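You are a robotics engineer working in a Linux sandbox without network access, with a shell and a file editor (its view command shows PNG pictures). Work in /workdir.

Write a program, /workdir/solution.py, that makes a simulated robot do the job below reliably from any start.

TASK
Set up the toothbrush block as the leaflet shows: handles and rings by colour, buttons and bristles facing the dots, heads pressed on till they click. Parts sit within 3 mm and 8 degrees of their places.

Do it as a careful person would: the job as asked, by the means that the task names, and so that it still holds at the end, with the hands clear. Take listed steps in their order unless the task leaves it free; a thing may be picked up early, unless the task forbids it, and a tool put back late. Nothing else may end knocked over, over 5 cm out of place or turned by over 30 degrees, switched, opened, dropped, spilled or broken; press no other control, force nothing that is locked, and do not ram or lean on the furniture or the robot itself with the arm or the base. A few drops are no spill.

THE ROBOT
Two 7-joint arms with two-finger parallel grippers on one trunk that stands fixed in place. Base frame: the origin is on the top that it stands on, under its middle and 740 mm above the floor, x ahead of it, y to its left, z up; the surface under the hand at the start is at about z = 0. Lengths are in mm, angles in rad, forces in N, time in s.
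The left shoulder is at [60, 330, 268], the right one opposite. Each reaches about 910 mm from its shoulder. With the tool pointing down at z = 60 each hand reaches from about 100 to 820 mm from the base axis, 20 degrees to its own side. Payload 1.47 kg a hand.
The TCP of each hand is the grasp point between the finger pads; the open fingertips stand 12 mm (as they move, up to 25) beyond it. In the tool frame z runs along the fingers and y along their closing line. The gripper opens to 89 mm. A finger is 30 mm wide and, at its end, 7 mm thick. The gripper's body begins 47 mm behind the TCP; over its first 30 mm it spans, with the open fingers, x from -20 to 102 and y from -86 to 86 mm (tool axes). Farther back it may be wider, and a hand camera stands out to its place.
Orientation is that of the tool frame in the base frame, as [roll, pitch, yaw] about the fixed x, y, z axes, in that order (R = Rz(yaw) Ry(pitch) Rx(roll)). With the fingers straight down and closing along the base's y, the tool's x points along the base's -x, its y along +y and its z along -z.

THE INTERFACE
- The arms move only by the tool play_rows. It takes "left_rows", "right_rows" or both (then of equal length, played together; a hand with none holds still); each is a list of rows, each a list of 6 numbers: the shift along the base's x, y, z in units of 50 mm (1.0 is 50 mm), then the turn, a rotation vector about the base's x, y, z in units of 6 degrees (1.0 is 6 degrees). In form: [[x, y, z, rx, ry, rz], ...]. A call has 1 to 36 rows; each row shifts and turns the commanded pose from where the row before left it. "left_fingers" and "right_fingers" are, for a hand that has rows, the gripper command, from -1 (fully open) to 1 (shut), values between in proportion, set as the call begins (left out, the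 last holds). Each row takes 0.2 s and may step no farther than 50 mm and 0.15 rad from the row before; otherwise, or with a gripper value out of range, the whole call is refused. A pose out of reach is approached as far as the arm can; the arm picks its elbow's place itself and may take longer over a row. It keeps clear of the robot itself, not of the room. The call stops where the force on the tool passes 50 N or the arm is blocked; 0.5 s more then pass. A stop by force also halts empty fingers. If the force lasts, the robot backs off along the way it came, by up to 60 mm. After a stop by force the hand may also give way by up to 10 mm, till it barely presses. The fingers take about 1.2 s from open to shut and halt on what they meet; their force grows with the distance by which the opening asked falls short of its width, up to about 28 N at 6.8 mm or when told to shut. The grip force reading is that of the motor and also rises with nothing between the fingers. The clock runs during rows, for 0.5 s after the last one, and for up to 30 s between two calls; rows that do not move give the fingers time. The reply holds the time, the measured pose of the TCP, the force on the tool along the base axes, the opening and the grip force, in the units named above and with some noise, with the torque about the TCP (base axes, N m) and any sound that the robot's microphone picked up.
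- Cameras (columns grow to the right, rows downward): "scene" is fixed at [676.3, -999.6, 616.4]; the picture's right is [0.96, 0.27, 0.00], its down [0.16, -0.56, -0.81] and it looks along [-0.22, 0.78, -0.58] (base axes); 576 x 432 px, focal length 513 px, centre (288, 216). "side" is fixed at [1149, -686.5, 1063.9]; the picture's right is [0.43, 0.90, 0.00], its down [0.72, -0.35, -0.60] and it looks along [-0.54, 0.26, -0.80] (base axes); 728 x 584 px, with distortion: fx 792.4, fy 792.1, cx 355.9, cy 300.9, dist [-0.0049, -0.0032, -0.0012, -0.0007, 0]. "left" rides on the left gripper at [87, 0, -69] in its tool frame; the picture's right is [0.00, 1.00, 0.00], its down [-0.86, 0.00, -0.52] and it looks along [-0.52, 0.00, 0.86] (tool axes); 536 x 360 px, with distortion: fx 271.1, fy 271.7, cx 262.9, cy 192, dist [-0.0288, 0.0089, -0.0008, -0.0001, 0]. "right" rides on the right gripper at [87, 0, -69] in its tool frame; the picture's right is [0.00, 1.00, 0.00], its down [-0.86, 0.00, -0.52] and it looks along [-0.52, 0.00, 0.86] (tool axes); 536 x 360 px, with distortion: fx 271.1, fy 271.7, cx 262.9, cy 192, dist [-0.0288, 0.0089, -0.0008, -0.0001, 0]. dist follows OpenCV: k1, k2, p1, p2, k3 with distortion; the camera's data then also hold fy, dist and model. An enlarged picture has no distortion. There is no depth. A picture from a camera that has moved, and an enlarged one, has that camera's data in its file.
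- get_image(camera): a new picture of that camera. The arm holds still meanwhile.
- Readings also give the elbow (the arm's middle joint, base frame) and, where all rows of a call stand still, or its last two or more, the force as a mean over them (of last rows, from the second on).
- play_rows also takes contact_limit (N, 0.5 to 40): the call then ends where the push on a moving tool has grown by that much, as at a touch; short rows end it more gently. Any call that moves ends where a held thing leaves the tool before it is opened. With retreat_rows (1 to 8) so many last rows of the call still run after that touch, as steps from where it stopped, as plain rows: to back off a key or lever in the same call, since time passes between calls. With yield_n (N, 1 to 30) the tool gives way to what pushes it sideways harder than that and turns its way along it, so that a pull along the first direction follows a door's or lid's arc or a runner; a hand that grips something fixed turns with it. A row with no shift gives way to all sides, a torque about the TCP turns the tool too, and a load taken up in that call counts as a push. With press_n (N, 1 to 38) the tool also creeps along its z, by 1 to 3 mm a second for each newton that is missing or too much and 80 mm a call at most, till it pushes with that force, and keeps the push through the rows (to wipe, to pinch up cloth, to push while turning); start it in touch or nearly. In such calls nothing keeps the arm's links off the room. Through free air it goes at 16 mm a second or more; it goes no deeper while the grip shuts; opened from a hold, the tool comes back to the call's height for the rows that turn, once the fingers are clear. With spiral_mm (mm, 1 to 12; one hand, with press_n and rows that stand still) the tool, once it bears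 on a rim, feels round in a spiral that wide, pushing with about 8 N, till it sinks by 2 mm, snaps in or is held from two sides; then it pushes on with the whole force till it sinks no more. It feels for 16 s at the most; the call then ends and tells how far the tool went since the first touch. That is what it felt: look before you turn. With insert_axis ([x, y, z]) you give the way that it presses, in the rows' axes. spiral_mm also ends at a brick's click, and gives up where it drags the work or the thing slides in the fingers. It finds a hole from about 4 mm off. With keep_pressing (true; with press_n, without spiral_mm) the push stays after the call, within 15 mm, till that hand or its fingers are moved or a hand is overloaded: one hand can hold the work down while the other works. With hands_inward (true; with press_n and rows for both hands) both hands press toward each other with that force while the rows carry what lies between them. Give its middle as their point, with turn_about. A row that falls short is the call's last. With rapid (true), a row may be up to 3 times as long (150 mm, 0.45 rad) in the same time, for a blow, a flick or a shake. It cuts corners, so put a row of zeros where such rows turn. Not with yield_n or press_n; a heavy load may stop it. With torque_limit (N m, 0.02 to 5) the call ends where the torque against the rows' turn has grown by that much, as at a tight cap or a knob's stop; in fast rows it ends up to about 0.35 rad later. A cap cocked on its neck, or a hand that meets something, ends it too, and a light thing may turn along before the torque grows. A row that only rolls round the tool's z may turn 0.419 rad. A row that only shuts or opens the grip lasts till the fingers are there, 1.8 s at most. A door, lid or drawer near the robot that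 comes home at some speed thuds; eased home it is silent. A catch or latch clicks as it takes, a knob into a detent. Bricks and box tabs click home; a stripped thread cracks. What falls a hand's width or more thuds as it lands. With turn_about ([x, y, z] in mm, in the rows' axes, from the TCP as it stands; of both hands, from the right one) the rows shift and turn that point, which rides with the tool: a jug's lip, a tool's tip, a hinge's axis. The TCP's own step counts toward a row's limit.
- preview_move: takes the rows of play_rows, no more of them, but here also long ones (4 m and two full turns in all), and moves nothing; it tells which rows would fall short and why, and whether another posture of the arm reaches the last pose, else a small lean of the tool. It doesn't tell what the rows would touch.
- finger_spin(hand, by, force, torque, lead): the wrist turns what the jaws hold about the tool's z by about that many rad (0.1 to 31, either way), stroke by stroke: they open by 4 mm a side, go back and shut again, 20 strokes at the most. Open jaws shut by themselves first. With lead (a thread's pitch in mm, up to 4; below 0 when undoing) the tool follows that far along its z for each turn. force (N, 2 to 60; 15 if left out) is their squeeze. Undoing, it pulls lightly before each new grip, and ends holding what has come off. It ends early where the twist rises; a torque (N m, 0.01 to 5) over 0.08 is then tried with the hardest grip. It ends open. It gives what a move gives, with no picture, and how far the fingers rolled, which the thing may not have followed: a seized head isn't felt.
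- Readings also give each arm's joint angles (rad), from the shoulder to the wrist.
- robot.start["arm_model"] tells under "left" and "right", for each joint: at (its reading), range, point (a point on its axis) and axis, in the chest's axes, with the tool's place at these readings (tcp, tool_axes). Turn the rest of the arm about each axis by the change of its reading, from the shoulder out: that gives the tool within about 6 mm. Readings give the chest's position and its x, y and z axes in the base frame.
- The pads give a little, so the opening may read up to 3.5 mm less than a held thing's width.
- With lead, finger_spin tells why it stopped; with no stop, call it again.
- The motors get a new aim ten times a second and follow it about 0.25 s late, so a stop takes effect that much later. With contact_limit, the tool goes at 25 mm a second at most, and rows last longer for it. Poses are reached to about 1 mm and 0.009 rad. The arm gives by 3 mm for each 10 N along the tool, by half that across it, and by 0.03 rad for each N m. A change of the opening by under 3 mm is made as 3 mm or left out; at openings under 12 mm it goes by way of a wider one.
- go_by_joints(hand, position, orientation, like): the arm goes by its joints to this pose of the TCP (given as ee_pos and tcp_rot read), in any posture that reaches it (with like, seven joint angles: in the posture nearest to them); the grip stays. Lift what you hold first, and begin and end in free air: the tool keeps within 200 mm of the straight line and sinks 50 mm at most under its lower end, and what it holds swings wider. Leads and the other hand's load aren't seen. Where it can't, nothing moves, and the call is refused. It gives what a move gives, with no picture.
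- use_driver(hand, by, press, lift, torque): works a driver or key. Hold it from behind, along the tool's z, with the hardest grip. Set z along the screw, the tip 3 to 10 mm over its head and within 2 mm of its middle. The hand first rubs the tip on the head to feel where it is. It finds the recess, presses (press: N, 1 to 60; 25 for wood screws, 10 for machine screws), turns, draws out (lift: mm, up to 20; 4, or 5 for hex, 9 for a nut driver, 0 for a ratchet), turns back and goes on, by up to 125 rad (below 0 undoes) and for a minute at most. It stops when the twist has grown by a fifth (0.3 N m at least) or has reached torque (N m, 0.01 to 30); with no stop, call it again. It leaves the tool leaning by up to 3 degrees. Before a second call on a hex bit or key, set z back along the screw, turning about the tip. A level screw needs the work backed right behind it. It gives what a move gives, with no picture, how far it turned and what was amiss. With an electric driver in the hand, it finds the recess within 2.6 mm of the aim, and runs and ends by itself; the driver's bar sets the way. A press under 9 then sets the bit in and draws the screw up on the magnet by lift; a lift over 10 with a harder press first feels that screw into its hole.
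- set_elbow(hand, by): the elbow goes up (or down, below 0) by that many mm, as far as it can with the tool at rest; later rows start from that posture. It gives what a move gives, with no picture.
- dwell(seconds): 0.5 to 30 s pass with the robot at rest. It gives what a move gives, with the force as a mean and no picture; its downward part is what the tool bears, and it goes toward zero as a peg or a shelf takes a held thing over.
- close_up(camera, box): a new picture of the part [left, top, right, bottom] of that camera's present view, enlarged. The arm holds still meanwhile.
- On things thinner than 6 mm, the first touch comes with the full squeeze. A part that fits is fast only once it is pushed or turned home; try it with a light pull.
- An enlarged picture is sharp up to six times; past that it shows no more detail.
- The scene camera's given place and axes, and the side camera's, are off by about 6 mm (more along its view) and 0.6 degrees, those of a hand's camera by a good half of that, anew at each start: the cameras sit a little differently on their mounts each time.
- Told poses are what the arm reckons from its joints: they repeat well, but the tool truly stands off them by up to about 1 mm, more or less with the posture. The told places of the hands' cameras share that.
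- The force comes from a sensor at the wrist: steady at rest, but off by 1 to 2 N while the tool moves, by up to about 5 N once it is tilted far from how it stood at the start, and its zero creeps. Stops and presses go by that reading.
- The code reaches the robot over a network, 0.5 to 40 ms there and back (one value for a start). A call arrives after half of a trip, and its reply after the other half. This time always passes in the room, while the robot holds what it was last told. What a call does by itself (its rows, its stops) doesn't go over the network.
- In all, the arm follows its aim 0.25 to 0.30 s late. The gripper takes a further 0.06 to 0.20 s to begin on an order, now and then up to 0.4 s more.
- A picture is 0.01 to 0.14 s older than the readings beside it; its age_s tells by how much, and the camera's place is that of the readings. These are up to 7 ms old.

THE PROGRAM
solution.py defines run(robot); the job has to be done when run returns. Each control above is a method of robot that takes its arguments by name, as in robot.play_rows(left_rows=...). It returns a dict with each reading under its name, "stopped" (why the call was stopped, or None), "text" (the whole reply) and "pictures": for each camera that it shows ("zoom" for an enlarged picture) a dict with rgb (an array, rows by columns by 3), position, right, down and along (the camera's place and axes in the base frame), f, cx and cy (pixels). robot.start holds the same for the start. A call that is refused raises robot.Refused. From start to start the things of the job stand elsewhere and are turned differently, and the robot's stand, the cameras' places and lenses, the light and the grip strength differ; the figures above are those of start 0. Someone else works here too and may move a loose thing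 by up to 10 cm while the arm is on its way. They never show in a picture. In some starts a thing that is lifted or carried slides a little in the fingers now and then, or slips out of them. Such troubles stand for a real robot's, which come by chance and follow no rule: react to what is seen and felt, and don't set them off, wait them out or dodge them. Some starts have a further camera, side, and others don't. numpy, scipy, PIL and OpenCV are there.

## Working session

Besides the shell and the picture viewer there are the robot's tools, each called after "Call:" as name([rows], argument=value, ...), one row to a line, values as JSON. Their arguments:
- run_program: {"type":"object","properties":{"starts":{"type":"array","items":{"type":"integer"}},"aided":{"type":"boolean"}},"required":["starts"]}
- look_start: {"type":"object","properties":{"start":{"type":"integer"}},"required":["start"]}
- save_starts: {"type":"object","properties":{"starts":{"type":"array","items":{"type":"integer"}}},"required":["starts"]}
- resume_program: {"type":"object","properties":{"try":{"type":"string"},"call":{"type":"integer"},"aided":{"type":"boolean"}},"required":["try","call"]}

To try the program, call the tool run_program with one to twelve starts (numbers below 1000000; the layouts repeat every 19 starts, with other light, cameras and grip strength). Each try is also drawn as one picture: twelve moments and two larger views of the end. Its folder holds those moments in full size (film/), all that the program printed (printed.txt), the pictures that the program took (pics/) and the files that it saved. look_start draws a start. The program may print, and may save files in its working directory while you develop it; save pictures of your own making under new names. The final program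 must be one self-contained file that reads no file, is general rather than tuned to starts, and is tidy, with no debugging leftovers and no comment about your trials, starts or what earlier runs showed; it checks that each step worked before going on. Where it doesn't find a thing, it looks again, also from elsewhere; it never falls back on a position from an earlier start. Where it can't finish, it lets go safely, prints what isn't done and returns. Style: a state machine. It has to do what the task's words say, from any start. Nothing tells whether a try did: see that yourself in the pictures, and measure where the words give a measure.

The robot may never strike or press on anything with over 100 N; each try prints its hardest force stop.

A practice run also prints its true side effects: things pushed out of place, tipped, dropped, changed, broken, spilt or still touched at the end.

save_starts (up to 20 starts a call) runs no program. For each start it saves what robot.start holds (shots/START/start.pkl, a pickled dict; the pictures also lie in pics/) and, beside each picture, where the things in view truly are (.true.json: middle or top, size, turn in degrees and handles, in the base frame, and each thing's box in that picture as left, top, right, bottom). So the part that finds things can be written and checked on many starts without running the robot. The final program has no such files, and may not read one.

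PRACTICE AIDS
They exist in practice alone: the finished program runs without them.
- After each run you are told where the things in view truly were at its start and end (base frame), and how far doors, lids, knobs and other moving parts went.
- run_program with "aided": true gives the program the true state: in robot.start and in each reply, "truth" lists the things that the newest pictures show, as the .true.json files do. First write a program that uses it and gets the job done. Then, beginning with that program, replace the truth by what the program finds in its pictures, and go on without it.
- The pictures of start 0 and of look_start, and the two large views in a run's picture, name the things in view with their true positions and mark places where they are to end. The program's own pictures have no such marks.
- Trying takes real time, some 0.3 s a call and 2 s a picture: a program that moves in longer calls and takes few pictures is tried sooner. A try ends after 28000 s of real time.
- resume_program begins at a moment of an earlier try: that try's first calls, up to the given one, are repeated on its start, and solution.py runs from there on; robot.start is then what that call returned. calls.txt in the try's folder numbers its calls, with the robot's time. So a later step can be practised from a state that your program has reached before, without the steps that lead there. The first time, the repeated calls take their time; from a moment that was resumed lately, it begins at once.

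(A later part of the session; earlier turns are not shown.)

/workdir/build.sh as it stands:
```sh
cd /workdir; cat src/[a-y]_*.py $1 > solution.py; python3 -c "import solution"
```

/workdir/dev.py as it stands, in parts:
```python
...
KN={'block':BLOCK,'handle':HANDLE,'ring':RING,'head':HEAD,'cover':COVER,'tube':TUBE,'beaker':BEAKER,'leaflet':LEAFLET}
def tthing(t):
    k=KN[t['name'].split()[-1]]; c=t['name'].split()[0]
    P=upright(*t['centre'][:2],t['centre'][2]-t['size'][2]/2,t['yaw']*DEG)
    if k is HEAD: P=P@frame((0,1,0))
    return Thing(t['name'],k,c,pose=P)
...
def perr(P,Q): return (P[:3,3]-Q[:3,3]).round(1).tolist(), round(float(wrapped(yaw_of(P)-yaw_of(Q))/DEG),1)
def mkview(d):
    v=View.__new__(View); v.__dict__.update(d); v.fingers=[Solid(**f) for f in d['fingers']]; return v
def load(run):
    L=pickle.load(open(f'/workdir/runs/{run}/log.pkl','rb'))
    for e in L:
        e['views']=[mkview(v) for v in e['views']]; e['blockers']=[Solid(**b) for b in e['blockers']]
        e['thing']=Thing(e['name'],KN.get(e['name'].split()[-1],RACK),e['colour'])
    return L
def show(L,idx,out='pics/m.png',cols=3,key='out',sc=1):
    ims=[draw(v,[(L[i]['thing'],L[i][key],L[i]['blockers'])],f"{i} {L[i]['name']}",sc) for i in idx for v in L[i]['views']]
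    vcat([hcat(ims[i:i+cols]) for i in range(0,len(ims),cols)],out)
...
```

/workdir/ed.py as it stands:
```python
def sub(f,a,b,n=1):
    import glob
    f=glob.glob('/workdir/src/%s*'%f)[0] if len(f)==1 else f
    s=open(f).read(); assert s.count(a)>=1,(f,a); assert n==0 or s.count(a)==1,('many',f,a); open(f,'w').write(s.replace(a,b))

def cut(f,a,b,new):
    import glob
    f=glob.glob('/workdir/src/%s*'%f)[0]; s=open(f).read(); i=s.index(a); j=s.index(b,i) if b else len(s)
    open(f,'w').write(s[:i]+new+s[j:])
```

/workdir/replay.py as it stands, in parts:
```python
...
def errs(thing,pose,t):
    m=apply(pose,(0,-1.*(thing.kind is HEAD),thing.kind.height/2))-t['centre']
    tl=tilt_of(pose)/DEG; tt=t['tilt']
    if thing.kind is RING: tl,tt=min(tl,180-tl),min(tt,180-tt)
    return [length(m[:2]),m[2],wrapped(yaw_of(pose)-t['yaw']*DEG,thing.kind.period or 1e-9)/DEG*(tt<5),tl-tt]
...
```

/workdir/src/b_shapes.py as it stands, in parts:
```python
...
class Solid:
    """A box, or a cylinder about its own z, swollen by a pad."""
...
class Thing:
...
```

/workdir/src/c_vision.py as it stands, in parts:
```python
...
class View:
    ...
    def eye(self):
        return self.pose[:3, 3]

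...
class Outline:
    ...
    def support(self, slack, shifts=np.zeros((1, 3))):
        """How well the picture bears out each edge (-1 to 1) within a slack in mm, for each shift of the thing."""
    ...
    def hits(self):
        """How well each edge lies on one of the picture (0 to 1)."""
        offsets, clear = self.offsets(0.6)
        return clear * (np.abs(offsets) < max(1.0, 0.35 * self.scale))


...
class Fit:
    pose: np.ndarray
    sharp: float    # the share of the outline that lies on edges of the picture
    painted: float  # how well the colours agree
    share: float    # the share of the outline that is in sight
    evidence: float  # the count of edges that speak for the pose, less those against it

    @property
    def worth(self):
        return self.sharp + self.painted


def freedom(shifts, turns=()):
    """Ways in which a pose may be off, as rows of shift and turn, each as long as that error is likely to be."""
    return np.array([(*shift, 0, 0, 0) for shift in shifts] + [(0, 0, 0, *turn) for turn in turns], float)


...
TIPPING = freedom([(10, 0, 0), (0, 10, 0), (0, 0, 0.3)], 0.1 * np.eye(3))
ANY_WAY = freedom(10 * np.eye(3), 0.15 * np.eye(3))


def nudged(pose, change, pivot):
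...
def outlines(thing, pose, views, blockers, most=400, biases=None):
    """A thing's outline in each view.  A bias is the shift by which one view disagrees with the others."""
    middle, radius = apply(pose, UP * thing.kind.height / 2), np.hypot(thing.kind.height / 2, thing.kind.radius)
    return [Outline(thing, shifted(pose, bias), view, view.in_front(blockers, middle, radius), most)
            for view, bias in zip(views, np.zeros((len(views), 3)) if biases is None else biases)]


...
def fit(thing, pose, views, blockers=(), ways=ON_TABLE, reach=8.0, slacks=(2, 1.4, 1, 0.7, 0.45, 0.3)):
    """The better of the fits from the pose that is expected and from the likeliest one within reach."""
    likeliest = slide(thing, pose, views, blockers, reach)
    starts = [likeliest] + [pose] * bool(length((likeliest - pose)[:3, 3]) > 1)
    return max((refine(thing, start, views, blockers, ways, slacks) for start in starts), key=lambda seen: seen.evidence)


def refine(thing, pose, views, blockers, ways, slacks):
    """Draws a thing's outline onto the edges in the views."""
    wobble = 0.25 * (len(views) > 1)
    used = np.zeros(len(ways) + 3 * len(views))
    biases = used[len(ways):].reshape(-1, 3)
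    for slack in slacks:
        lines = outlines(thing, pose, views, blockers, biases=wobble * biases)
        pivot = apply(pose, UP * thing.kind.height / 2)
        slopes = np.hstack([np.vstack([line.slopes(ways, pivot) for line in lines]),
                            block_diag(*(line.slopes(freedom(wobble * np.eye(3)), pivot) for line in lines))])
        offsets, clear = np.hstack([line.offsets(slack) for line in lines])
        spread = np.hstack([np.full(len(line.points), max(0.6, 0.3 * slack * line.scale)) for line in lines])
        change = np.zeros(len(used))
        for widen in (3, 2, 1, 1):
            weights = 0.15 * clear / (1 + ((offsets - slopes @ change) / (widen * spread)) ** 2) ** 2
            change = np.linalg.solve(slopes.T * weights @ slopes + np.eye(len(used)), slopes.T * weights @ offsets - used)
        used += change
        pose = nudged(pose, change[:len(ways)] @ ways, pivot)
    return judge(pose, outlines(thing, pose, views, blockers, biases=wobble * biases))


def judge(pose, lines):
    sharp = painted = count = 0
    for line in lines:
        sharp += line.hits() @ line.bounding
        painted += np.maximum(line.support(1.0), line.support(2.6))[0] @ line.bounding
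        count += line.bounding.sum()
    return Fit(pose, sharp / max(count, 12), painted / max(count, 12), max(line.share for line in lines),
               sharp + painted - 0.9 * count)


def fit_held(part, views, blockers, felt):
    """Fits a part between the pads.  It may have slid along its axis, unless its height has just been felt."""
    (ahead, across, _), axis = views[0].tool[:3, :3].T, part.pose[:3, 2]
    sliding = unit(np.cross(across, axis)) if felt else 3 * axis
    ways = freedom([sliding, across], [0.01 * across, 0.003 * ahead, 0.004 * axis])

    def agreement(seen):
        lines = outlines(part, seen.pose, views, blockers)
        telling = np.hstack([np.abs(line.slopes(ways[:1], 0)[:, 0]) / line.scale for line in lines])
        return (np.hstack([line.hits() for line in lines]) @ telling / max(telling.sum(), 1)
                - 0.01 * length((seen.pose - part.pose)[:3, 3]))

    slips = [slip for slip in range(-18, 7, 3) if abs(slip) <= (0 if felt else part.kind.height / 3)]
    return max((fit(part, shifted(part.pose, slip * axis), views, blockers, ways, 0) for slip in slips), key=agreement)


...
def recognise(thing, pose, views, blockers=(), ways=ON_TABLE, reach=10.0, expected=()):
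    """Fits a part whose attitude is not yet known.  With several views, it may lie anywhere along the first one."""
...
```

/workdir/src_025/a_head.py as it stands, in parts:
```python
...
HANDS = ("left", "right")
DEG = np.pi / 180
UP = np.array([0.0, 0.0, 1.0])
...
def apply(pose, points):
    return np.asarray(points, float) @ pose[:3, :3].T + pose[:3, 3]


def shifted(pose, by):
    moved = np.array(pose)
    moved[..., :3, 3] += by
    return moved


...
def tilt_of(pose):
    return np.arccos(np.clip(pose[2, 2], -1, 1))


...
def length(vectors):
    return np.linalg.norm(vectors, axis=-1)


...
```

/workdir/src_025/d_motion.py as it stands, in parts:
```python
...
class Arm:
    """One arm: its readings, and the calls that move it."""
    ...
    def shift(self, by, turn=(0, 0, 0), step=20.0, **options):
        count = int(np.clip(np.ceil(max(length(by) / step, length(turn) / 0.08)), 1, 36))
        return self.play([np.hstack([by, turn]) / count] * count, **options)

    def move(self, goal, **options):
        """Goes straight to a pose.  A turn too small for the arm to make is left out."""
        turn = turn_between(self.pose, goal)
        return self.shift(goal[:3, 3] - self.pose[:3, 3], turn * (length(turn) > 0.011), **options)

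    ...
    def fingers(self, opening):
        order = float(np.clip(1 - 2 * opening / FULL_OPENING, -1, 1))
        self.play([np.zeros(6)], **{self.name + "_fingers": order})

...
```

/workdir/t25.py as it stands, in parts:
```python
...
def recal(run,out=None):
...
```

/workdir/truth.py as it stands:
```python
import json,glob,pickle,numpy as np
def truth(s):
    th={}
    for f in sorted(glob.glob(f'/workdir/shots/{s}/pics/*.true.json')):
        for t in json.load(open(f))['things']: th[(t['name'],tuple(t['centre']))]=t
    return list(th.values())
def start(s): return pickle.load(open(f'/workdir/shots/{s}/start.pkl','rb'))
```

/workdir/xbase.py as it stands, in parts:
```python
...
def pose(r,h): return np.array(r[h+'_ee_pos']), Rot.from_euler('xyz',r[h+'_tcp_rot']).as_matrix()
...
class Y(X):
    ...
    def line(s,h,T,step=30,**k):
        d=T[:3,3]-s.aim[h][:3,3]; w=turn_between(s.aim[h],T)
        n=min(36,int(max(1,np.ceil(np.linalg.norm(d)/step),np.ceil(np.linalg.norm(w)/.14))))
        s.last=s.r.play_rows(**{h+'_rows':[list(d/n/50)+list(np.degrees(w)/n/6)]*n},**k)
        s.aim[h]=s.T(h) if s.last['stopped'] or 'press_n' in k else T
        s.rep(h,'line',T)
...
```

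```bash
cd /workdir && cat > t28.py <<'E'
from dev import *
L=load('027_start25')
show(L,[97,98,99],cols=2)
e=L[97]; T=tthing(e['truth']); print(e['truth'])
for v in e['views']:
    s=fit(T,T.pose,[v],e['blockers'],freedom(5*v.pose[:3,:2].T,0.03*np.eye(3)),6); print(v.eye.round(),(s.pose-T.pose)[:3,3].round(1),apply(s.pose-T.pose,UP*35).round(1),s.sharp,s.painted,s.evidence)
s=fit(T,T.pose,e['views'],e['blockers'],ANY_WAY,4); print(apply(s.pose-T.pose,UP*35).round(1),s.sharp,s.painted,s.evidence)
s=fit(T,e['out'],e['views'],e['blockers'],ANY_WAY,0); print(apply(s.pose-T.pose,UP*35).round(1),s.sharp,s.painted,s.evidence)
E
python3 t28.py; grep "measure.* 2 p\|confirm block" runs/027_start25/printed.txt | head -12 | cut -c1-150;  grep "measure.* 2 p\|confirm block" runs/027_start35/printed.txt | cut -c1-150; cat t25.py
```

```text
{'name': 'brush head', 'centre': [296.0, -102.0, 185.0], 'size': [15.0, 16.0, 69.0], 'yaw': -53.0, 'tilt': 1, 'foot_top_z': [150.0, 219.0]}
[359. -69. 287.] [ 0.8  0.7 -0.2] [ 1.1  0.3 -0.2] 0.8987732564122224 0.5797216872538417 69.99788818359374
[254. -51. 288.] [-0.5  2.3 -0.2] [-0.4  2.1 -0.2] 0.9012887773722628 0.4951983820782961 68.01874084472657
[ 0.9  0.3 -0.8] 0.6586888631184896 0.48969557791045215 65.57349243164063
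[9.7 4.7 7.6] 0.494093120098114 0.6901856660842896 72.77535400390624
  [30] #70 measure teal handle 2 p0.75 s0.84 sh1.00 d -0.4 -0.4 -0.4 err -0.3 -0.1 -0.4 y-0.3 t0.5/0
  [38] #98 measure teal handle 2 p0.83 s0.90 sh0.86 d 0.3 -0.1 -0.7 err 0.5 0.6 -0.7 y-0.1 t0.5/0
  [40] #103 measure pink handle 2 p0.85 s0.80 sh1.00 d 0.0 -1.4 2.8 err -0.7 -0.3 2.8 y-0.9 t0.4/0
  [52] #161 measure pink handle 2 p0.86 s0.83 sh0.87 d 0.6 0.3 0.5 err -0.1 0.1 -0.4 y-0.2 t0.2/0
  [54] #166 measure teal ring 2 p0.87 s0.94 sh1.00 d -0.2 -0.3 0.6 err -0.0 0.8 0.6 y-0.0 t2.3/0
  [57] #176 confirm block 1 p0.82 s0.81 sh0.80 d 0.9 0.3 0.1 err 0.5 1.5 0.1 y-0.6 t0.0/0
  [69] #201 measure teal ring 2 p0.89 s0.93 sh1.00 d -0.2 -0.3 0.3 err 0.4 -0.3 0.3 y-0.0 t2.3/0
  [77] #232 measure teal ring 2 p0.57 s0.71 sh0.93 d -0.3 -0.8 -1.7 err 0.7 0.9 -1.3 y-0.0 t3.1/0
  [79] #237 measure pink ring 2 p0.81 s0.94 sh1.00 d -0.3 0.4 0.6 err 0.3 0.2 0.6 y-0.0 t1.4/0
  [87] #269 measure pink ring 2 p0.69 s0.61 sh1.00 d 0.1 -0.0 0.4 err 1.2 1.2 0.7 y0.0 t2.9/0
  [89] #273 measure teal head 2 p0.81 s0.82 sh1.00 d -0.3 0.3 -0.3 err 0.0 -0.2 0.0 y-0.6 t0.8/0
  [97] #306 measure teal head 2 p0.68 s0.52 sh1.00 d 13.4 6.2 8.0 err 9.7 4.8 7.7 y-1.0 t8.8/1
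  [16] #46 measure teal handle 2 p0.72 s0.88 sh1.00 d -0.5 -0.6 0.2 err 1.3 -2.0 0.2 y1.3 t0.7/0
  [24] #84 measure teal handle 2 p0.84 s0.90 sh0.87 d 0.2 0.3 -0.3 err 0.8 -1.5 0.5 y1.4 t0.4/0
  [26] #89 measure pink handle 2 p0.80 s0.82 sh1.00 d 0.4 -0.8 0.7 err 3.1 -1.4 0.8 y-5.8 t0.7/0
  [34] #129 measure pink handle 2 p0.86 s0.83 sh0.87 d 0.5 0.7 -0.1 err 1.4 -0.9 0.7 y-0.2 t0.4/0
  [36] #133 measure teal ring 2 p0.89 s0.87 sh1.00 d -0.1 0.3 -0.5 err -0.0 -1.4 -0.5 y0.0 t2.1/0
  [44] #159 measure teal ring 2 p0.60 s0.82 sh1.00 d 0.9 0.3 1.1 err 1.0 -0.6 1.5 y0.0 t0.4/0
  [46] #164 measure pink ring 2 p0.79 s0.93 sh1.00 d 5.0 -0.2 -6.7 err 0.1 -2.0 0.3 y-0.0 t2.4/0
  [54] #193 measure pink ring 2 p0.67 s0.75 sh1.00 d 0.7 -0.3 0.9 err 0.7 -0.7 1.1 y-0.0 t1.2/0
  [56] #197 measure teal head 2 p0.82 s0.86 sh1.00 d 0.0 -0.1 0.2 err 0.5 -1.1 0.5 y0.7 t0.8/0
  [64] #225 measure teal head 2 p0.58 s0.81 sh1.00 d 0.3 0.1 0.1 err 1.0 -0.4 0.9 y1.2 t1.0/1
  [67] #254 measure teal head 2 p0.53 s0.71 sh1.00 d -0.0 -0.3 1.2 err 0.3 -0.1 1.1 y2.1 t0.9/0
  [69] #259 measure teal handle 2 p0.90 s0.89 sh0.57 d 0.3 0.3 -0.2 err 1.7 -1.7 -0.2 y0.1 t0.6/0
  [71] #263 measure pink head 2 p0.84 s0.83 sh1.00 d 0.1 -0.2 -0.1 err 0.4 -1.1 0.2 y0.1 t0.6/0
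  [79] #296 measure pink head 2 p0.61 s0.80 sh1.00 d -0.2 -0.0 1.3 err 1.4 -0.3 1.3 y0.3 t0.8/1
  [82] #328 measure pink head 2 p0.43 s0.81 sh1.00 d 0.3 -0.8 1.6 err 0.3 -1.2 1.4 y1.3 t0.6/0
  [84] #333 measure pink handle 2 p0.97 s0.80 sh0.58 d 0.4 0.5 0.4 err 1.4 -1.1 0.5 y-0.0 t0.3/0
  [86] #337 measure teal cover 2 p0.98 s0.92 sh1.00 d 0.2 0.0 -0.2 err 1.5 -1.8 -0.2 y-0.0 t0.4/0
  [94] #373 measure teal cover 2 p0.92 s0.71 sh1.00 d -1.8 1.9 1.7 err 0.3 -0.0 1.8 y0.0 t3.7/4
  [96] #378 measure pink cover 2 p0.98 s0.92 sh1.00 d -1.0 0.0 -1.8 err -0.4 -1.8 -1.8 y0.0 t0.7/0
  [104] #413 measure pink cover 2 p0.86 s0.67 sh1.00 d -0.1 -0.5 0.9 err 0.7 -0.0 1.9 y0.0 t0.5/0
  [106] #419 measure tube 2 p0.83 s0.61 sh1.00 d 2.0 -3.7 0.5 err 2.1 -1.7 0.6 y0.6 t1.4/0
  [116] #458 measure tube 2 p0.54 s0.68 sh0.86 d -4.2 -0.7 -3.0 err -0.1 -2.3 -0.0 y-0.2 t1.6/0
  [118] #462 measure beaker 2 p0.93 s0.90 sh1.00 d 0.0 -0.4 0.3 err 0.3 -1.7 -0.3 y0.0 t0.4/0
  [126] #499 measure beaker 2 p0.95 s0.97 sh0.82 d 0.0 0.2 0.1 err 0.2 -1.0 -0.1 y-0.0 t0.5/0
  [127] #500 confirm block 1 p0.76 s0.81 sh0.46 d 0.1 -1.5 -0.0 err 1.1 -1.8 -0.0 y-0.3 t0.0/0
from dev import *
import types,re,dev
def pic(f):
    d=json.load(open(f[:-4]+'.json')); d['rgb']=cv2.imread(f)[...,::-1]; return d
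def blocktruth(run):
    n=int(run.split('start')[1])%19
    return [t for t in truth(n)+truth(n+19) if t['name'].endswith('block')][0]
def recal(run,out=None):
    fs=[f for f in sorted(glob.glob(f'runs/{run}/pics/*zoom.png'))][:4]
    t=blocktruth(run); block=tthing(t); T=block.pose.copy()
    it=iter(fs); views=[]
    class E(Eyes):
        def face(s,*a,**k): pass
        def zoom(s,arm,*a): v=View(pic(next(it)),np.eye(4),89); views.append(v); return v
    room=types.SimpleNamespace(solids=lambda *a:POLE)
    arm=types.SimpleNamespace(mount=None)
    res=[]; ls=least_squares
    dev.least_squares=lambda *a,**k:res.append(ls(*a,**k)) or res[-1]
    try: E(None,room).calibrate(arm,block)
    finally: dev.least_squares=ls
    b=res[0]
    print(run,'mount',b.x[:3].round(1),(b.x[3:6]/DEG).round(2),'rms %.2f'%(np.sqrt(np.mean(b.fun[6:]**2))*30),perr(block.pose,T),'az',[round(azimuth_of(v.eye-block.middle())/DEG) for v in views],'toolaz',[round(azimuth_of(v.tool[:3,0])/DEG) for v in views])
    if out:
        ims=[draw(v,[(block,block.pose)]) for v in views]; vcat([hcat(ims[:2]),hcat(ims[2:])],out)
    return views,block,T
if __name__=='__main__':
    for r in sorted(glob.glob('runs/024_*')+glob.glob('runs/017_*')): recal(r[5:],'pics/m.png' if '18' in r else None)
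```

View /workdir/pics/m.png

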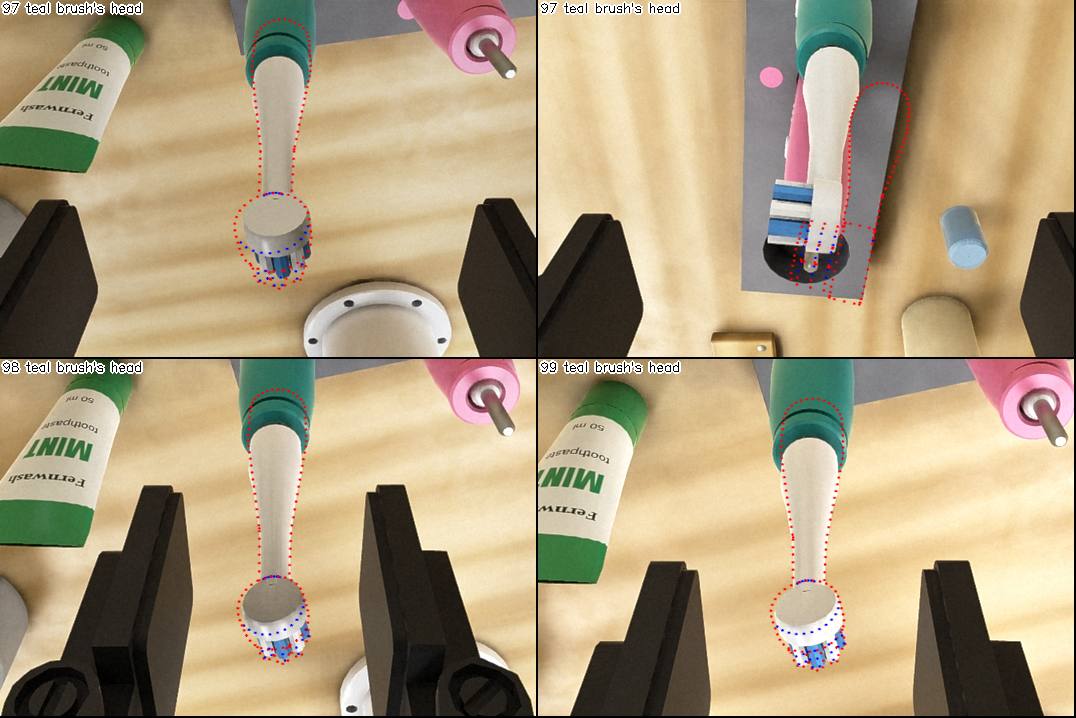

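```bash
cd /workdir && cat > t29.py <<'E'
from t25 import *
for r in sorted(glob.glob('runs/027_*')+glob.glob('runs/025_*')): recal(r[5:],'pics/m.png' if r.endswith('t25') else None)
E
python3 t29.py; python3 replay.py head,handle,ring,cover,tube,beaker
```

```text
025_start20 mount [-0.3 -0.7 -3. ] [0.   0.19 0.11] rms 0.21 ([0.5, 0.2, 0.0], 0.0) az [153, -60, 45, -135] toolaz [150, -60, 45, -135]
025_start21 mount [ 0.9 -1.3 -6.2] [-0.21 -0.09  0.09] rms 0.24 ([1.2, 0.4, 0.0], 0.2) az [-101, 75, 165, -16] toolaz [-105, 75, 165, -15]
025_start22 mount [-0.2 -1.  -4.9] [-0.09  0.05 -0.16] rms 0.11 ([0.2, -0.0, 0.0], -0.8) az [133, -1, -105, -180] toolaz [135, 0, -105, -180]
025_start24 mount [1.2 2.2 2.6] [-0.1  -0.07  0.29] rms 0.13 ([-0.3, 0.5, 0.0], -0.3) az [-74, 104, 179, 15] toolaz [-75, 105, 149, 15]
025_start26 mount [ 0.1 -1.1  3.9] [ 0.12 -0.1  -0.13] rms 0.15 ([0.5, -0.2, 0.0], 0.1) az [84, -90, 0, -165] toolaz [90, -90, 0, -133]
025_start29 mount [-0.9  0.   3.4] [ 0.04 -0.24  0.05] rms 0.12 ([-0.1, 0.1, 0.0], 0.5) az [-117, 62, 135, -29] toolaz [-120, 60, 104, -30]
025_start30 mount [-1.5  0.3  1.9] [-0.19 -0.04 -0.24] rms 0.16 ([-1.1, -1.4, 0.0], 0.0) az [-105, 46, 150, -29] toolaz [-105, 45, 150, -30]
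025_start31 mount [ 1.5  2.7 -5.6] [-0.14  0.09  0.44] rms 0.20 ([0.8, -0.1, 0.0], -0.4) az [-46, 133, -151, 44] toolaz [-45, 135, 178, 45]
025_start33 mount [-0.2  0.5  6.6] [-0.04  0.13 -0.22] rms 0.16 ([-0.3, 0.1, 0.0], -0.1) az [-94, 90, 1, 180] toolaz [-90, 90, 0, 180]
025_start42 mount [ 1.9 -1.3 -0.8] [ 0.   -0.09  0.21] rms 0.17 ([0.8, -0.1, 0.0], 0.2) az [109, -77, 30, -151] toolaz [105, -75, 61, -119]
027_start19 mount [-0.4  2.2  1.7] [ 0.27 -0.16 -0.05] rms 0.20 ([-0.4, -0.1, 0.0], 0.1) az [-134, 16, 119, -59] toolaz [-135, 15, 120, -60]
027_start20 mount [-0.8 -1.3 -3.1] [-0.11  0.27 -0.1 ] rms 0.18 ([0.6, 0.2, 0.0], 0.2) az [153, -60, 46, -135] toolaz [150, -60, 45, -135]
027_start25 mount [ 4.   1.2 -7.4] [0.12 0.35 0.11] rms 0.13 ([-0.5, 0.2, 0.0], -0.5) az [-120, 11, 119, -166] toolaz [-120, 15, 120, -165]
027_start27 mount [0.7 0.6 4.1] [ 0.1  -0.14 -0.17] rms 0.19 ([0.6, -0.1, 0.0], 0.2) az [-134, 29, 119, -45] toolaz [-135, 30, 120, -45]
027_start28 mount [-0.5  2.5 -0.1] [-0.21  0.04  0.06] rms 0.11 ([-0.3, 0.3, 0.0], -0.4) az [130, -14, -119, 60] toolaz [135, -15, -120, 60]
027_start31 mount [ 1.3  2.8 -5.9] [-0.14  0.13  0.07] rms 0.13 ([0.6, -0.3, 0.0], 0.0) az [-46, 134, -152, 44] toolaz [-45, 135, 179, 45]
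027_start32 mount [-3.7 -0.4  8.9] [ 0.18  0.02 -0.03] rms 0.20 ([-1.1, -0.1, 0.0], 0.0) az [73, -101, -166, -13] toolaz [75, -105, -133, -15]
027_start34 mount [ 0.1 -0.7  3.2] [-0.08  0.05 -0.08] rms 0.14 ([-0.4, -1.3, 0.0], 0.4) az [60, -120, 165, -31] toolaz [60, -120, -163, -30]
027_start35 mount [1.7 3.5 5. ] [-0.11  0.38  0.57] rms 0.32 ([1.7, -1.9, 0.0], -0.1) az [-123, 10, 117, 178] toolaz [-120, 15, 120, -180]
027_start36 mount [0.4 1.5 6.9] [-0.18 -0.02 -0.19] rms 0.11 ([0.3, 0.2, 0.0], 0.2) az [-95, 90, 165, -13] toolaz [-90, 90, 134, -46]
Still running in the background as job /tmp/bash_jobs.1000/e1577c6cd535 (pid 8381).
```

View /workdir/pics/m.png

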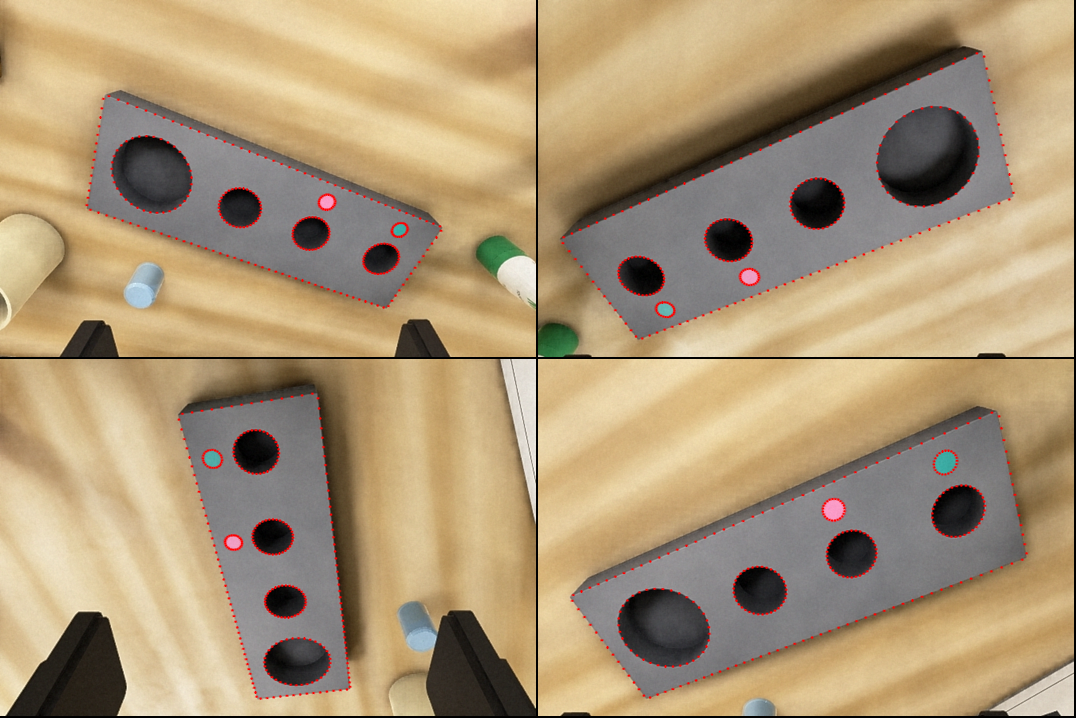

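```bash
cd /workdir; ps aux | grep replay | head -4; free -m; tail -n +21 /tmp/bash_jobs.1000/e1577c6cd535/stdout
```

```text
agent     8618  0.0  0.0   4320  2596 ?        S    10:56   0:00 grep replay
               total        used        free      shared  buff/cache   available
Mem:            3984        1967        1489          13         778        2017
Swap:              0           0           0
```

```bash
cd /workdir && cat > x_exp.py <<'E'


def run(robot):
    arm=min((Arm(robot,n) for n in HANDS),key=lambda a:a.opening)
    def tr(tag):
        T=robot.get_image(camera=arm.name)['truth']
        p=arm.pose[:3,3]
        print(tag,p.round(1),arm.opening,arm.reply[arm.name+'_wrist_force'],[(t['name'].split()[-1],t['centre'],t['yaw'],t['tilt']) for t in T if t['name'].endswith(('head','handle')) and length(np.array(t['centre'][:2])-p[:2])<25])
    tr('start'); p0=arm.pose
    if p0[2,3]<100:
        for k in range(3):
            arm.fingers(0); tr('closed')
            arm.shift(24*UP,step=4); tr('lifted')
            arm.shift(100*UP); tr('high')
            arm.shift(-100*UP); arm.shift(-24*UP,step=4,contact_limit=4); tr('back')
            arm.fingers(35); tr('open')
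    else:
        arm.fingers(35); tr('open')
        arm.shift(90*UP); tr('up'); robot.dwell(seconds=20); tr('later')
        arm.move(p0); arm.fingers(0); tr('regrip')
        arm.shift(np.zeros(3),20*DEG*UP); tr('turned')
        arm.shift(15*UP,step=3); tr('lifted')
        arm.shift(-15*UP,step=1,contact_limit=4); tr('down')
        for k in range(5):
            arm.shift(-1.5*UP,step=.5,contact_limit=10); tr('deeper')
            arm.shift(np.zeros(3),10*DEG*UP*(-1)**k); tr('turned')
E
sh build.sh x_exp.py
```

```text
(no output)
```

Call:
resume_program(try="027_start28", call=222, aided=true)

```text
start 28: the program ran to its end; ended at 494 s after 36 calls; force stops 0; side effects: ts head2 is still touched; picture: runs/028_start28/film.png
truly, at the start (base frame, mm): toothbrush block middle [375.0, 230.0, 15.0], turned 54.0 degrees; teal toothbrush handle middle [529.0, 337.0, 79.0], turned -73.0 degrees; teal marker ring middle [100.0, 176.0, 3.0], turned 20.0 degrees; brush cover middle [248.0, 39.0, 18.0], turned 9.0 degrees; pink toothbrush handle middle [587.0, 290.0, 79.0], turned -180.0 degrees; pink marker ring middle [175.0, -58.0, 3.0], turned 104.0 degrees; brush cover middle [34.0, 141.0, 18.0], turned 110.0 degrees; rinsing beaker middle [243.0, -134.0, 43.0], turned -6.0 degrees; mint toothpaste tube middle [687.0, 354.0, 65.0], turned 71.0 degrees; brush head middle [180.0, 96.0, 44.0], turned -165.0 degrees; brush head middle [144.0, 60.0, 44.0], turned -100.0 degrees; leaflet middle [629.0, 35.0, 133.0], turned -141.0 degrees
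truly, at the end (base frame, mm): toothbrush block middle [375.0, 230.0, 15.0], turned 54.0 degrees; teal toothbrush handle middle [316.0, 150.0, 86.0], turned 55.0 degrees; teal marker ring middle [317.0, 151.0, 142.0], turned 116.0 degrees; brush cover middle [248.0, 39.0, 18.0], turned 9.0 degrees; pink toothbrush handle middle [353.0, 201.0, 86.0], turned 54.0 degrees; pink marker ring middle [353.0, 201.0, 142.0], turned -179.0 degrees; brush cover middle [34.0, 141.0, 18.0], turned 110.0 degrees; rinsing beaker middle [243.0, -134.0, 43.0], turned -6.0 degrees; mint toothpaste tube middle [687.0, 354.0, 65.0], turned 71.0 degrees; brush head middle [180.0, 96.0, 44.0], turned -165.0 degrees; brush head middle [317.0, 150.0, 186.0], turned 65.0 degrees; leaflet middle [629.0, 35.0, 133.0], turned -141.0 degrees
start [316.7 151.9 185.1] 14.4 [-0.4, -0.4, 0.3] [('handle', [316.0, 151.0, 86.0], 54.0, 0), ('head', [316.0, 150.0, 192.0], 34.0, 0)]
open [316.7 152.  185. ] 35.2 [-0.5, -0.7, -0.1] [('handle', [316.0, 151.0, 86.0], 54.0, 0), ('head', [316.0, 150.0, 192.0], 34.0, 0)]
up [316.2 152.2 275.5] 35.2 [-0.8, -0.4, 0.0] [('handle', [316.0, 151.0, 86.0], 54.0, 0), ('head', [316.0, 150.0, 192.0], 34.0, 0)]
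later [316.2 152.2 275.5] 35.2 [-0.8, -0.4, 0.0] [('handle', [316.0, 151.0, 86.0], 54.0, 0), ('head', [316.0, 150.0, 192.0], 34.0, 0)]
regrip [317.1 151.9 184.7] 14.4 [-0.6, -0.3, 0.1] [('handle', [316.0, 151.0, 86.0], 54.0, 0), ('head', [317.0, 150.0, 192.0], 35.0, 0)]
turned [317.  151.8 185. ] 14.4 [-0.7, -0.5, -0.1] [('handle', [316.0, 151.0, 86.0], 55.0, 0), ('head', [317.0, 150.0, 192.0], 54.0, 0)]
lifted [316.9 151.9 199.7] 14.4 [-0.7, -0.1, -1.6] [('handle', [316.0, 151.0, 101.0], 55.0, 0), ('head', [317.0, 150.0, 207.0], 54.0, 0)]
down [317.2 151.4 184.9] 14.4 [-0.4, 0.1, -0.2] [('handle', [316.0, 150.0, 86.0], 55.0, 0), ('head', [317.0, 150.0, 193.0], 54.0, 0)]
deeper [317.4 151.3 184.9] 14.4 [-0.7, 0.1, 2.9] [('handle', [317.0, 150.0, 86.0], 55.0, 0), ('head', [317.0, 150.0, 193.0], 54.0, 0)]
turned [316.9 151.6 184.7] 14.4 [-0.5, -0.4, 3.3] [('handle', [316.0, 150.0, 86.0], 55.0, 0), ('head', [317.0, 150.0, 192.0], 65.0, 1)]
deeper [317.3 151.4 184.6] 14.4 [-0.7, -0.1, 5.2] [('handle', [317.0, 150.0, 86.0], 55.0, 0), ('head', [318.0, 150.0, 192.0], 65.0, 1)]
turned [317.4 151.5 184.2] 14.4 [-0.6, 0.1, 5.0] [('handle', [317.0, 150.0, 86.0], 55.0, 0), ('head', [317.0, 150.0, 192.0], 55.0, 1)]
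deeper [317.4 151.5 182.2] 14.4 [-0.9, -0.1, 4.2] [('handle', [316.0, 150.0, 86.0], 55.0, 0), ('head', [317.0, 150.0, 190.0], 55.0, 1)]
turned [316.8 151.6 181.6] 14.4 [-0.3, 0.1, 3.0] [('handle', [316.0, 150.0, 86.0], 55.0, 0), ('head', [317.0, 150.0, 189.0], 65.0, 0)]
deeper [317.1 151.4 181.4] 14.4 [-0.6, 0.0, 4.2] [('handle', [317.0, 150.0, 86.0], 55.0, 0), ('head', [317.0, 150.0, 189.0], 65.0, 0)]
turned [317.3 151.5 180.6] 14.4 [0.0, -0.4, 3.1] [('handle', [317.0, 150.0, 86.0], 55.0, 0), ('head', [317.0, 150.0, 188.0], 55.0, 0)]
deeper [317.2 151.5 179.2] 14.4 [-0.8, -0.1, 3.9] [('handle', [316.0, 150.0, 86.0], 55.0, 0), ('head', [317.0, 150.0, 187.0], 55.0, 0)]
turned [317.  151.3 178.7] 14.4 [-0.3, 0.2, 2.5] [('handle', [316.0, 150.0, 86.0], 55.0, 0), ('head', [317.0, 150.0, 186.0], 65.0, 0)]
```

```bash
cd /workdir && tail -n +21 /tmp/bash_jobs.1000/e1577c6cd535/stdout; cat > t30.py <<'E'
from dev import *
import dev
L=load('027_start25'); e=L[97]; T=tthing(e['truth'])
def per(P,biases=None): return [round(judge(P,[l]).sharp,2) for l in outlines(T,P,e['views'],e['blockers'],biases=biases)]
J=judge
def j2(pose,lines):
    s=J(pose,lines); s.per=[round(float(J(pose,[l]).sharp),2) for l in lines]; return s
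dev.judge=j2
for name,P in (('truth',T.pose),('exp',L[96]['pose']),('one',L[96]['out'])):
  for sl in [(2,1.4,1,.7,.45,.3),(3,2,1.4,1,.7,.45,.3),(2,2,1.4,1.4,1,1,.7,.45,.3),(3,3,2,2,1.4,1,.7,.45,.3)]:
    s=fit(T,P,e['views'],e['blockers'],ANY_WAY,4,sl); print(name,len(sl),apply(s.pose-T.pose,UP*35).round(1),'t%.1f y%.1f'%(tilt_of(s.pose)/DEG,perr(s.pose,T.pose)[1]),s.per,'%.2f %.0f'%(s.painted,s.evidence))
E
python3 t30.py
```

```text
head 286 med [0.6 0.4 0.4 0.5] p90 [1.2 0.8 1.4 0.9] p [0.23 0.47] s [0.32 0.7 ] 4.1s
    016_start3 100 [ 2.6 -0.2  0.  -4.5] p0.46 s0.37 9
    016_start3 313 [   1.5  -12.3 -176.6    3.4] p0.61 s0.54 0
    016_start9 66 [ 4.4 -0.4  0.  -4.4] p0.62 s0.40 9
    017_start1 175 [  4.1 -14.4   0.   -0.6] p0.45 s0.32 9
    017_start1 395 [ 0.4 -0.7  4.6  0.4] p0.59 s0.65 0
    024_start18 78 [2.7 0.8 1.  0.2] p0.61 s0.81 1
    024_start18 81 [3.  1.2 0.5 0.5] p0.56 s0.78 1
    024_start18 88 [2.7 1.3 0.2 0.3] p0.60 s0.83 1
    024_start18 101 [2.4 0.6 0.3 0.2] p0.62 s0.81 1
    024_start18 104 [ 3.1  1.  -0.7  0.6] p0.58 s0.83 1
    024_start7 83 [ 1.   0.8 24.9  0. ] p0.37 s0.54 1
    027_start25 97 [10.8  7.7 -1.   7.8] p0.68 s0.52 1
handle 286 med [0.6 0.3 0.5 0.2] p90 [1.3 0.9 1.6 0.6] p [0.65 0.73] s [0.52 0.72] 4.3s
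    017_start9 118 [ 1.6 -2.1  0.4  0.5] p0.87 s0.79 0
    024_start18 28 [ 3.8 -0.   0.9  0.9] p0.88 s0.73 0
    024_start18 31 [ 3.5  1.1 62.   0.5] p0.82 s0.68 0
    024_start18 40 [3.1 0.1 1.  1. ] p0.88 s0.72 0
    024_start18 48 [ 2.9 -0.3  1.7  0.6] p0.86 s0.73 0
    024_start18 84 [ 3.6 -1.7 -7.9  1.3] p0.88 s0.61 0
    024_start18 91 [ 2.7 -3.3 -0.7  1.5] p0.85 s0.53 0
    024_start18 108 [ 3.5 -0.1 -3.3  0.6] p0.96 s0.52 0
    024_start7 95 [  1.9   3.9 -65.3   0.8] p0.96 s0.88 0
    024_start7 108 [   2.6    4.5 -109.2    1. ] p0.99 s0.84 0
    025_start20 64 [0.7 2.4 0.4 0.8] p0.84 s0.79 0
    025_start20 188 [0.6 2.  0.7 0.6] p0.95 s0.87 0
ring 204 med [0.6 0.4 0.  1.9] p90 [1.2 0.9 0.  2.8] p [0.51 0.58] s [0.61 0.71] 1.7s
    016_start14 105 [ 1.1  2.4 -0.  12.4] p0.76 s0.64 0
    024_start18 50 [ 1.3 -2.2  0.   1.7] p0.90 s0.91 0
    024_start18 58 [3.  0.4 0.  0.9] p0.57 s0.77 0
    024_start18 68 [2.1 0.9 0.  1.8] p0.64 s0.77 0
    027_start35 46 [ 2.   0.3 -0.   2.4] p0.79 s0.93 0
cover 140 med [0.7 0.4 0.  0.3] p90 [1.2 1.  0.  0.6] p [0.67 0.81] s [0.61 0.79] 0.6s
    024_start18 118 [ 2.6  1.3 -0.  -0.7] p0.86 s0.92 3
    025_start20 206 [  1.   -3.3  -0.  179.5] p0.99 s0.93 0
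    025_start20 219 [  1.   -3.2   0.  179.7] p0.99 s0.94 0
    025_start20 258 [  1.2  -3.2  -0.  179.5] p0.99 s0.95 0
    025_start20 336 [  1.2  -3.    0.  179.3] p0.99 s0.90 0
    027_start32 100 [ 2.1 -0.2 -0.   0.2] p1.00 s0.91 0
    027_start35 86 [ 2.4 -0.2 -0.   0.4] p0.98 s0.92 0
tube 75 med [1.2 0.2 0.4 0.9] p90 [1.7 0.6 0.8 1.3] p [0.36 0.44] s [0.53 0.61] 2.3s
    024_start18 138 [ 2.8 -0.4 -0.1  1.3] p0.45 s0.69 0
    025_start21 119 [ 2.4  0.4 -0.2  1.4] p0.39 s0.71 0
    027_start35 106 [2.7 0.6 0.6 1.4] p0.83 s0.61 0
    027_start35 116 [ 2.3 -0.  -0.2  1.6] p0.54 s0.68 0
beaker 61 med [0.7 0.3 0.  0.2] p90 [1.5 0.7 0.  0.4] p [0.75 0.86] s [0.76 0.82] 0.7s
truth 6 [ 0.9  0.3 -0.8] t0.6 y-1.4 [0.73, 0.59] 0.49 66
truth 7 [ 0.8  0.3 -1. ] t0.6 y-1.8 [0.69, 0.57] 0.52 64
truth 9 [ 0.7  0.4 -1.3] t0.4 y-1.7 [0.65, 0.57] 0.53 64
truth 9 [ 0.7  0.4 -1.3] t0.4 y-1.7 [0.65, 0.56] 0.53 62
exp 6 [1.2 0.3 0.1] t0.9 y1.3 [0.89, 0.45] 0.45 54
exp 7 [ 0.7  0.4 -1.2] t0.5 y-1.6 [0.67, 0.57] 0.53 64
exp 9 [1.2 0.3 0.1] t0.9 y1.3 [0.9, 0.47] 0.45 57
exp 9 [ 0.7  0.4 -1.2] t0.5 y-1.8 [0.67, 0.57] 0.53 65
one 6 [1.2 0.3 0.1] t0.9 y1.3 [0.9, 0.45] 0.45 54
one 7 [1.2 0.3 0.1] t0.9 y1.3 [0.89, 0.45] 0.45 53
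one 9 [1.2 0.3 0.1] t0.9 y1.2 [0.89, 0.45] 0.45 53
one 9 [ 0.7  0.4 -1.2] t0.5 y-1.7 [0.67, 0.57] 0.53 65
```

```bash
cd /workdir && cat > mkcases.py <<'E'
from dev import *
RUNS=sorted(os.path.basename(r) for r in glob.glob('runs/02[4-9]_*')+glob.glob('runs/0[3-9]*'))
os.makedirs('cases',exist_ok=True)
for run in RUNS:
    try: L=pickle.load(open(f'runs/{run}/log.pkl','rb'))
    except Exception: continue
    for i,e in enumerate(L):
        if e['by']!='measure' or len(e['views'])!=1: continue
        j=i+1
        while j<len(L) and L[j]['by']=='measure' and len(L[j]['views'])>1: j+=1
        t=L[j-1]['truth']; k=e['name'].split()[-1]
        if j==i+1 or t is None or length(apply(e['pose'],UP*KN[k].height/2)-t['centre'])>20: continue
        pickle.dump(L[i:j],open(f"cases/{k}_{'hi' if t['foot_top_z'][0]>100 or 5<t['foot_top_z'][0]<9 else 'lo'}_{run}_{j-1}.pkl",'wb'))
E
python3 mkcases.py; ls cases | cut -d_ -f1,2 | sort | uniq -c
cat > stress.py <<'E'
from dev import *
import dev,zlib
import multiprocessing as mp
from replay import errs
cv2.setNumThreads(1)
def case(f,noise=0):
    L=pickle.load(open(f,'rb')); e=L[0]; rng=np.random.default_rng(zlib.crc32(f.encode()))
    views=[mkview(v) for v in L[-1]['views']]
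    for v in views: v.pose=shifted(v.pose,noise*rng.normal(size=3))
    return L,Thing(e['name'],KN[e['name'].split()[-1]],e['colour']),views,[Solid(**b) for b in e['blockers']]
def one(a):
    f,noise=a; L,th,views,bl=case(f,noise); pose=L[0]['pose']; t0=time.time()
    for g in L:
        s=dev.recognise(th,pose,views[:len(g['views'])],bl,g['ways'],g['reach'],[L[0]['pose']]); pose=s.pose
    return f[6:-4],errs(th,pose,L[-1]['truth']),s.painted,s.sharp,getattr(s,'weakest',0),time.time()-t0
def go(pat,noise,every=1,lim=(3,3,4,7)):
    fs=sorted(glob.glob(f'cases/{pat}*'))[::every]
    with mp.Pool(2) as p: r=p.map(one,[(f,noise) for f in fs],1)
    E=np.abs([x[1] for x in r]); pc=lambda i:np.percentile([x[i] for x in r],[0,10,50]).round(2)
    print(pat,noise,len(r),'med',np.median(E,0).round(1),'p90',np.percentile(E,90,0).round(1),'p',pc(2),'s',pc(3),'w',pc(4),'%.1fs'%np.mean([x[5] for x in r]))
    for x in [x for x,e in zip(r,E) if (e>lim).any()][:8]: print('   ',x[0],np.round(x[1],1),'p%.2f s%.2f w%.2f'%x[2:5])
    sys.stdout.flush()
if __name__=='__main__':
    for p in sys.argv[3:]: go(p,float(sys.argv[1]),int(sys.argv[2]))
E
python3 - <<'E'
from ed import *
sub('c',"""    evidence: float  # the count of edges that speak for the pose, less those against it
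""","""    evidence: float  # the count of edges that speak for the pose, less those against it
    weakest: float  # the least sharpness in any one view
""")
cut('c','def judge(pose, lines)','def fit_held','''def judge(pose, lines):
    sharp = np.array([line.hits() @ line.bounding for line in lines])
    counts = np.array([line.bounding.sum() for line in lines])
    painted = sum(np.maximum(line.support(1.0), line.support(2.6))[0] @ line.bounding for line in lines)
    count = max(counts.sum(), 12)
    return Fit(pose, sharp.sum() / count, painted / count, max(line.share for line in lines),
               WS * sharp.sum() + (2 - WS) * painted - 0.9 * counts.sum(), ((sharp + 3) / (counts + 3)).min())


''')
sub('c',"wobble = 0.25 * (len(views) > 1)","wobble = WOBBLE * (len(views) > 1)")
sub('c',"ANY_WAY = freedom(10 * np.eye(3), 0.15 * np.eye(3))\n","ANY_WAY = freedom(10 * np.eye(3), 0.15 * np.eye(3))\nWS, WOBBLE = 1.0, 0.25\n")
E
cat > t31.py <<'E'
from stress import *
for ws,wb in ((1,.25),(1,.6),(1.4,.6),(1.4,1.)):
    dev.WS,dev.WOBBLE=ws,wb; print(ws,wb); go('head_hi_027',.6)
E
OPENBLAS_NUM_THREADS=1 python3 t31.py
```

```text
     25 beaker_hi
     26 beaker_lo
     52 cover_hi
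     65 cover_lo
    132 handle_hi
     76 handle_lo
    114 head_hi
     57 head_lo
     58 ring_hi
     65 ring_lo
     29 tube_hi
     36 tube_lo
1 0.25
head_hi_027 0.6 34 med [0.9 0.6 0.6 0.5] p90 [1.9 1.9 2.2 0.9] p [0.37 0.43 0.51] s [0.49 0.57 0.74] w [0.16 0.34 0.68] 5.0s
    head_hi_027_start20_134 [ 0.6 -0.6 -4.2  1.3] p0.51 s0.63 w0.61
    head_hi_027_start28_77 [ 0.6 -0.4 -4.2  0.5] p0.65 s0.59 w0.55
1 0.6
head_hi_027 0.6 34 med [0.8 0.5 0.4 0.6] p90 [1.7 1.7 1.4 0.9] p [0.38 0.44 0.51] s [0.43 0.72 0.82] w [0.29 0.64 0.79] 4.8s
    head_hi_027_start27_81 [  5.3 -10.4   4.9   4.1] p0.57 s0.43 w0.40
1.4 0.6
head_hi_027 0.6 34 med [0.8 0.5 0.4 0.6] p90 [1.7 1.5 1.3 0.9] p [0.38 0.44 0.51] s [0.49 0.73 0.82] w [0.29 0.65 0.79] 4.3s
    head_hi_027_start27_81 [ 0.9 -0.3 17.4 -0.5] p0.51 s0.49 w0.45
1.4 1.0
head_hi_027 0.6 34 med [0.7 0.4 0.4 0.5] p90 [1.6 1.3 1.1 0.9] p [0.38 0.42 0.51] s [0.56 0.74 0.82] w [0.32 0.68 0.79] 3.8s
```

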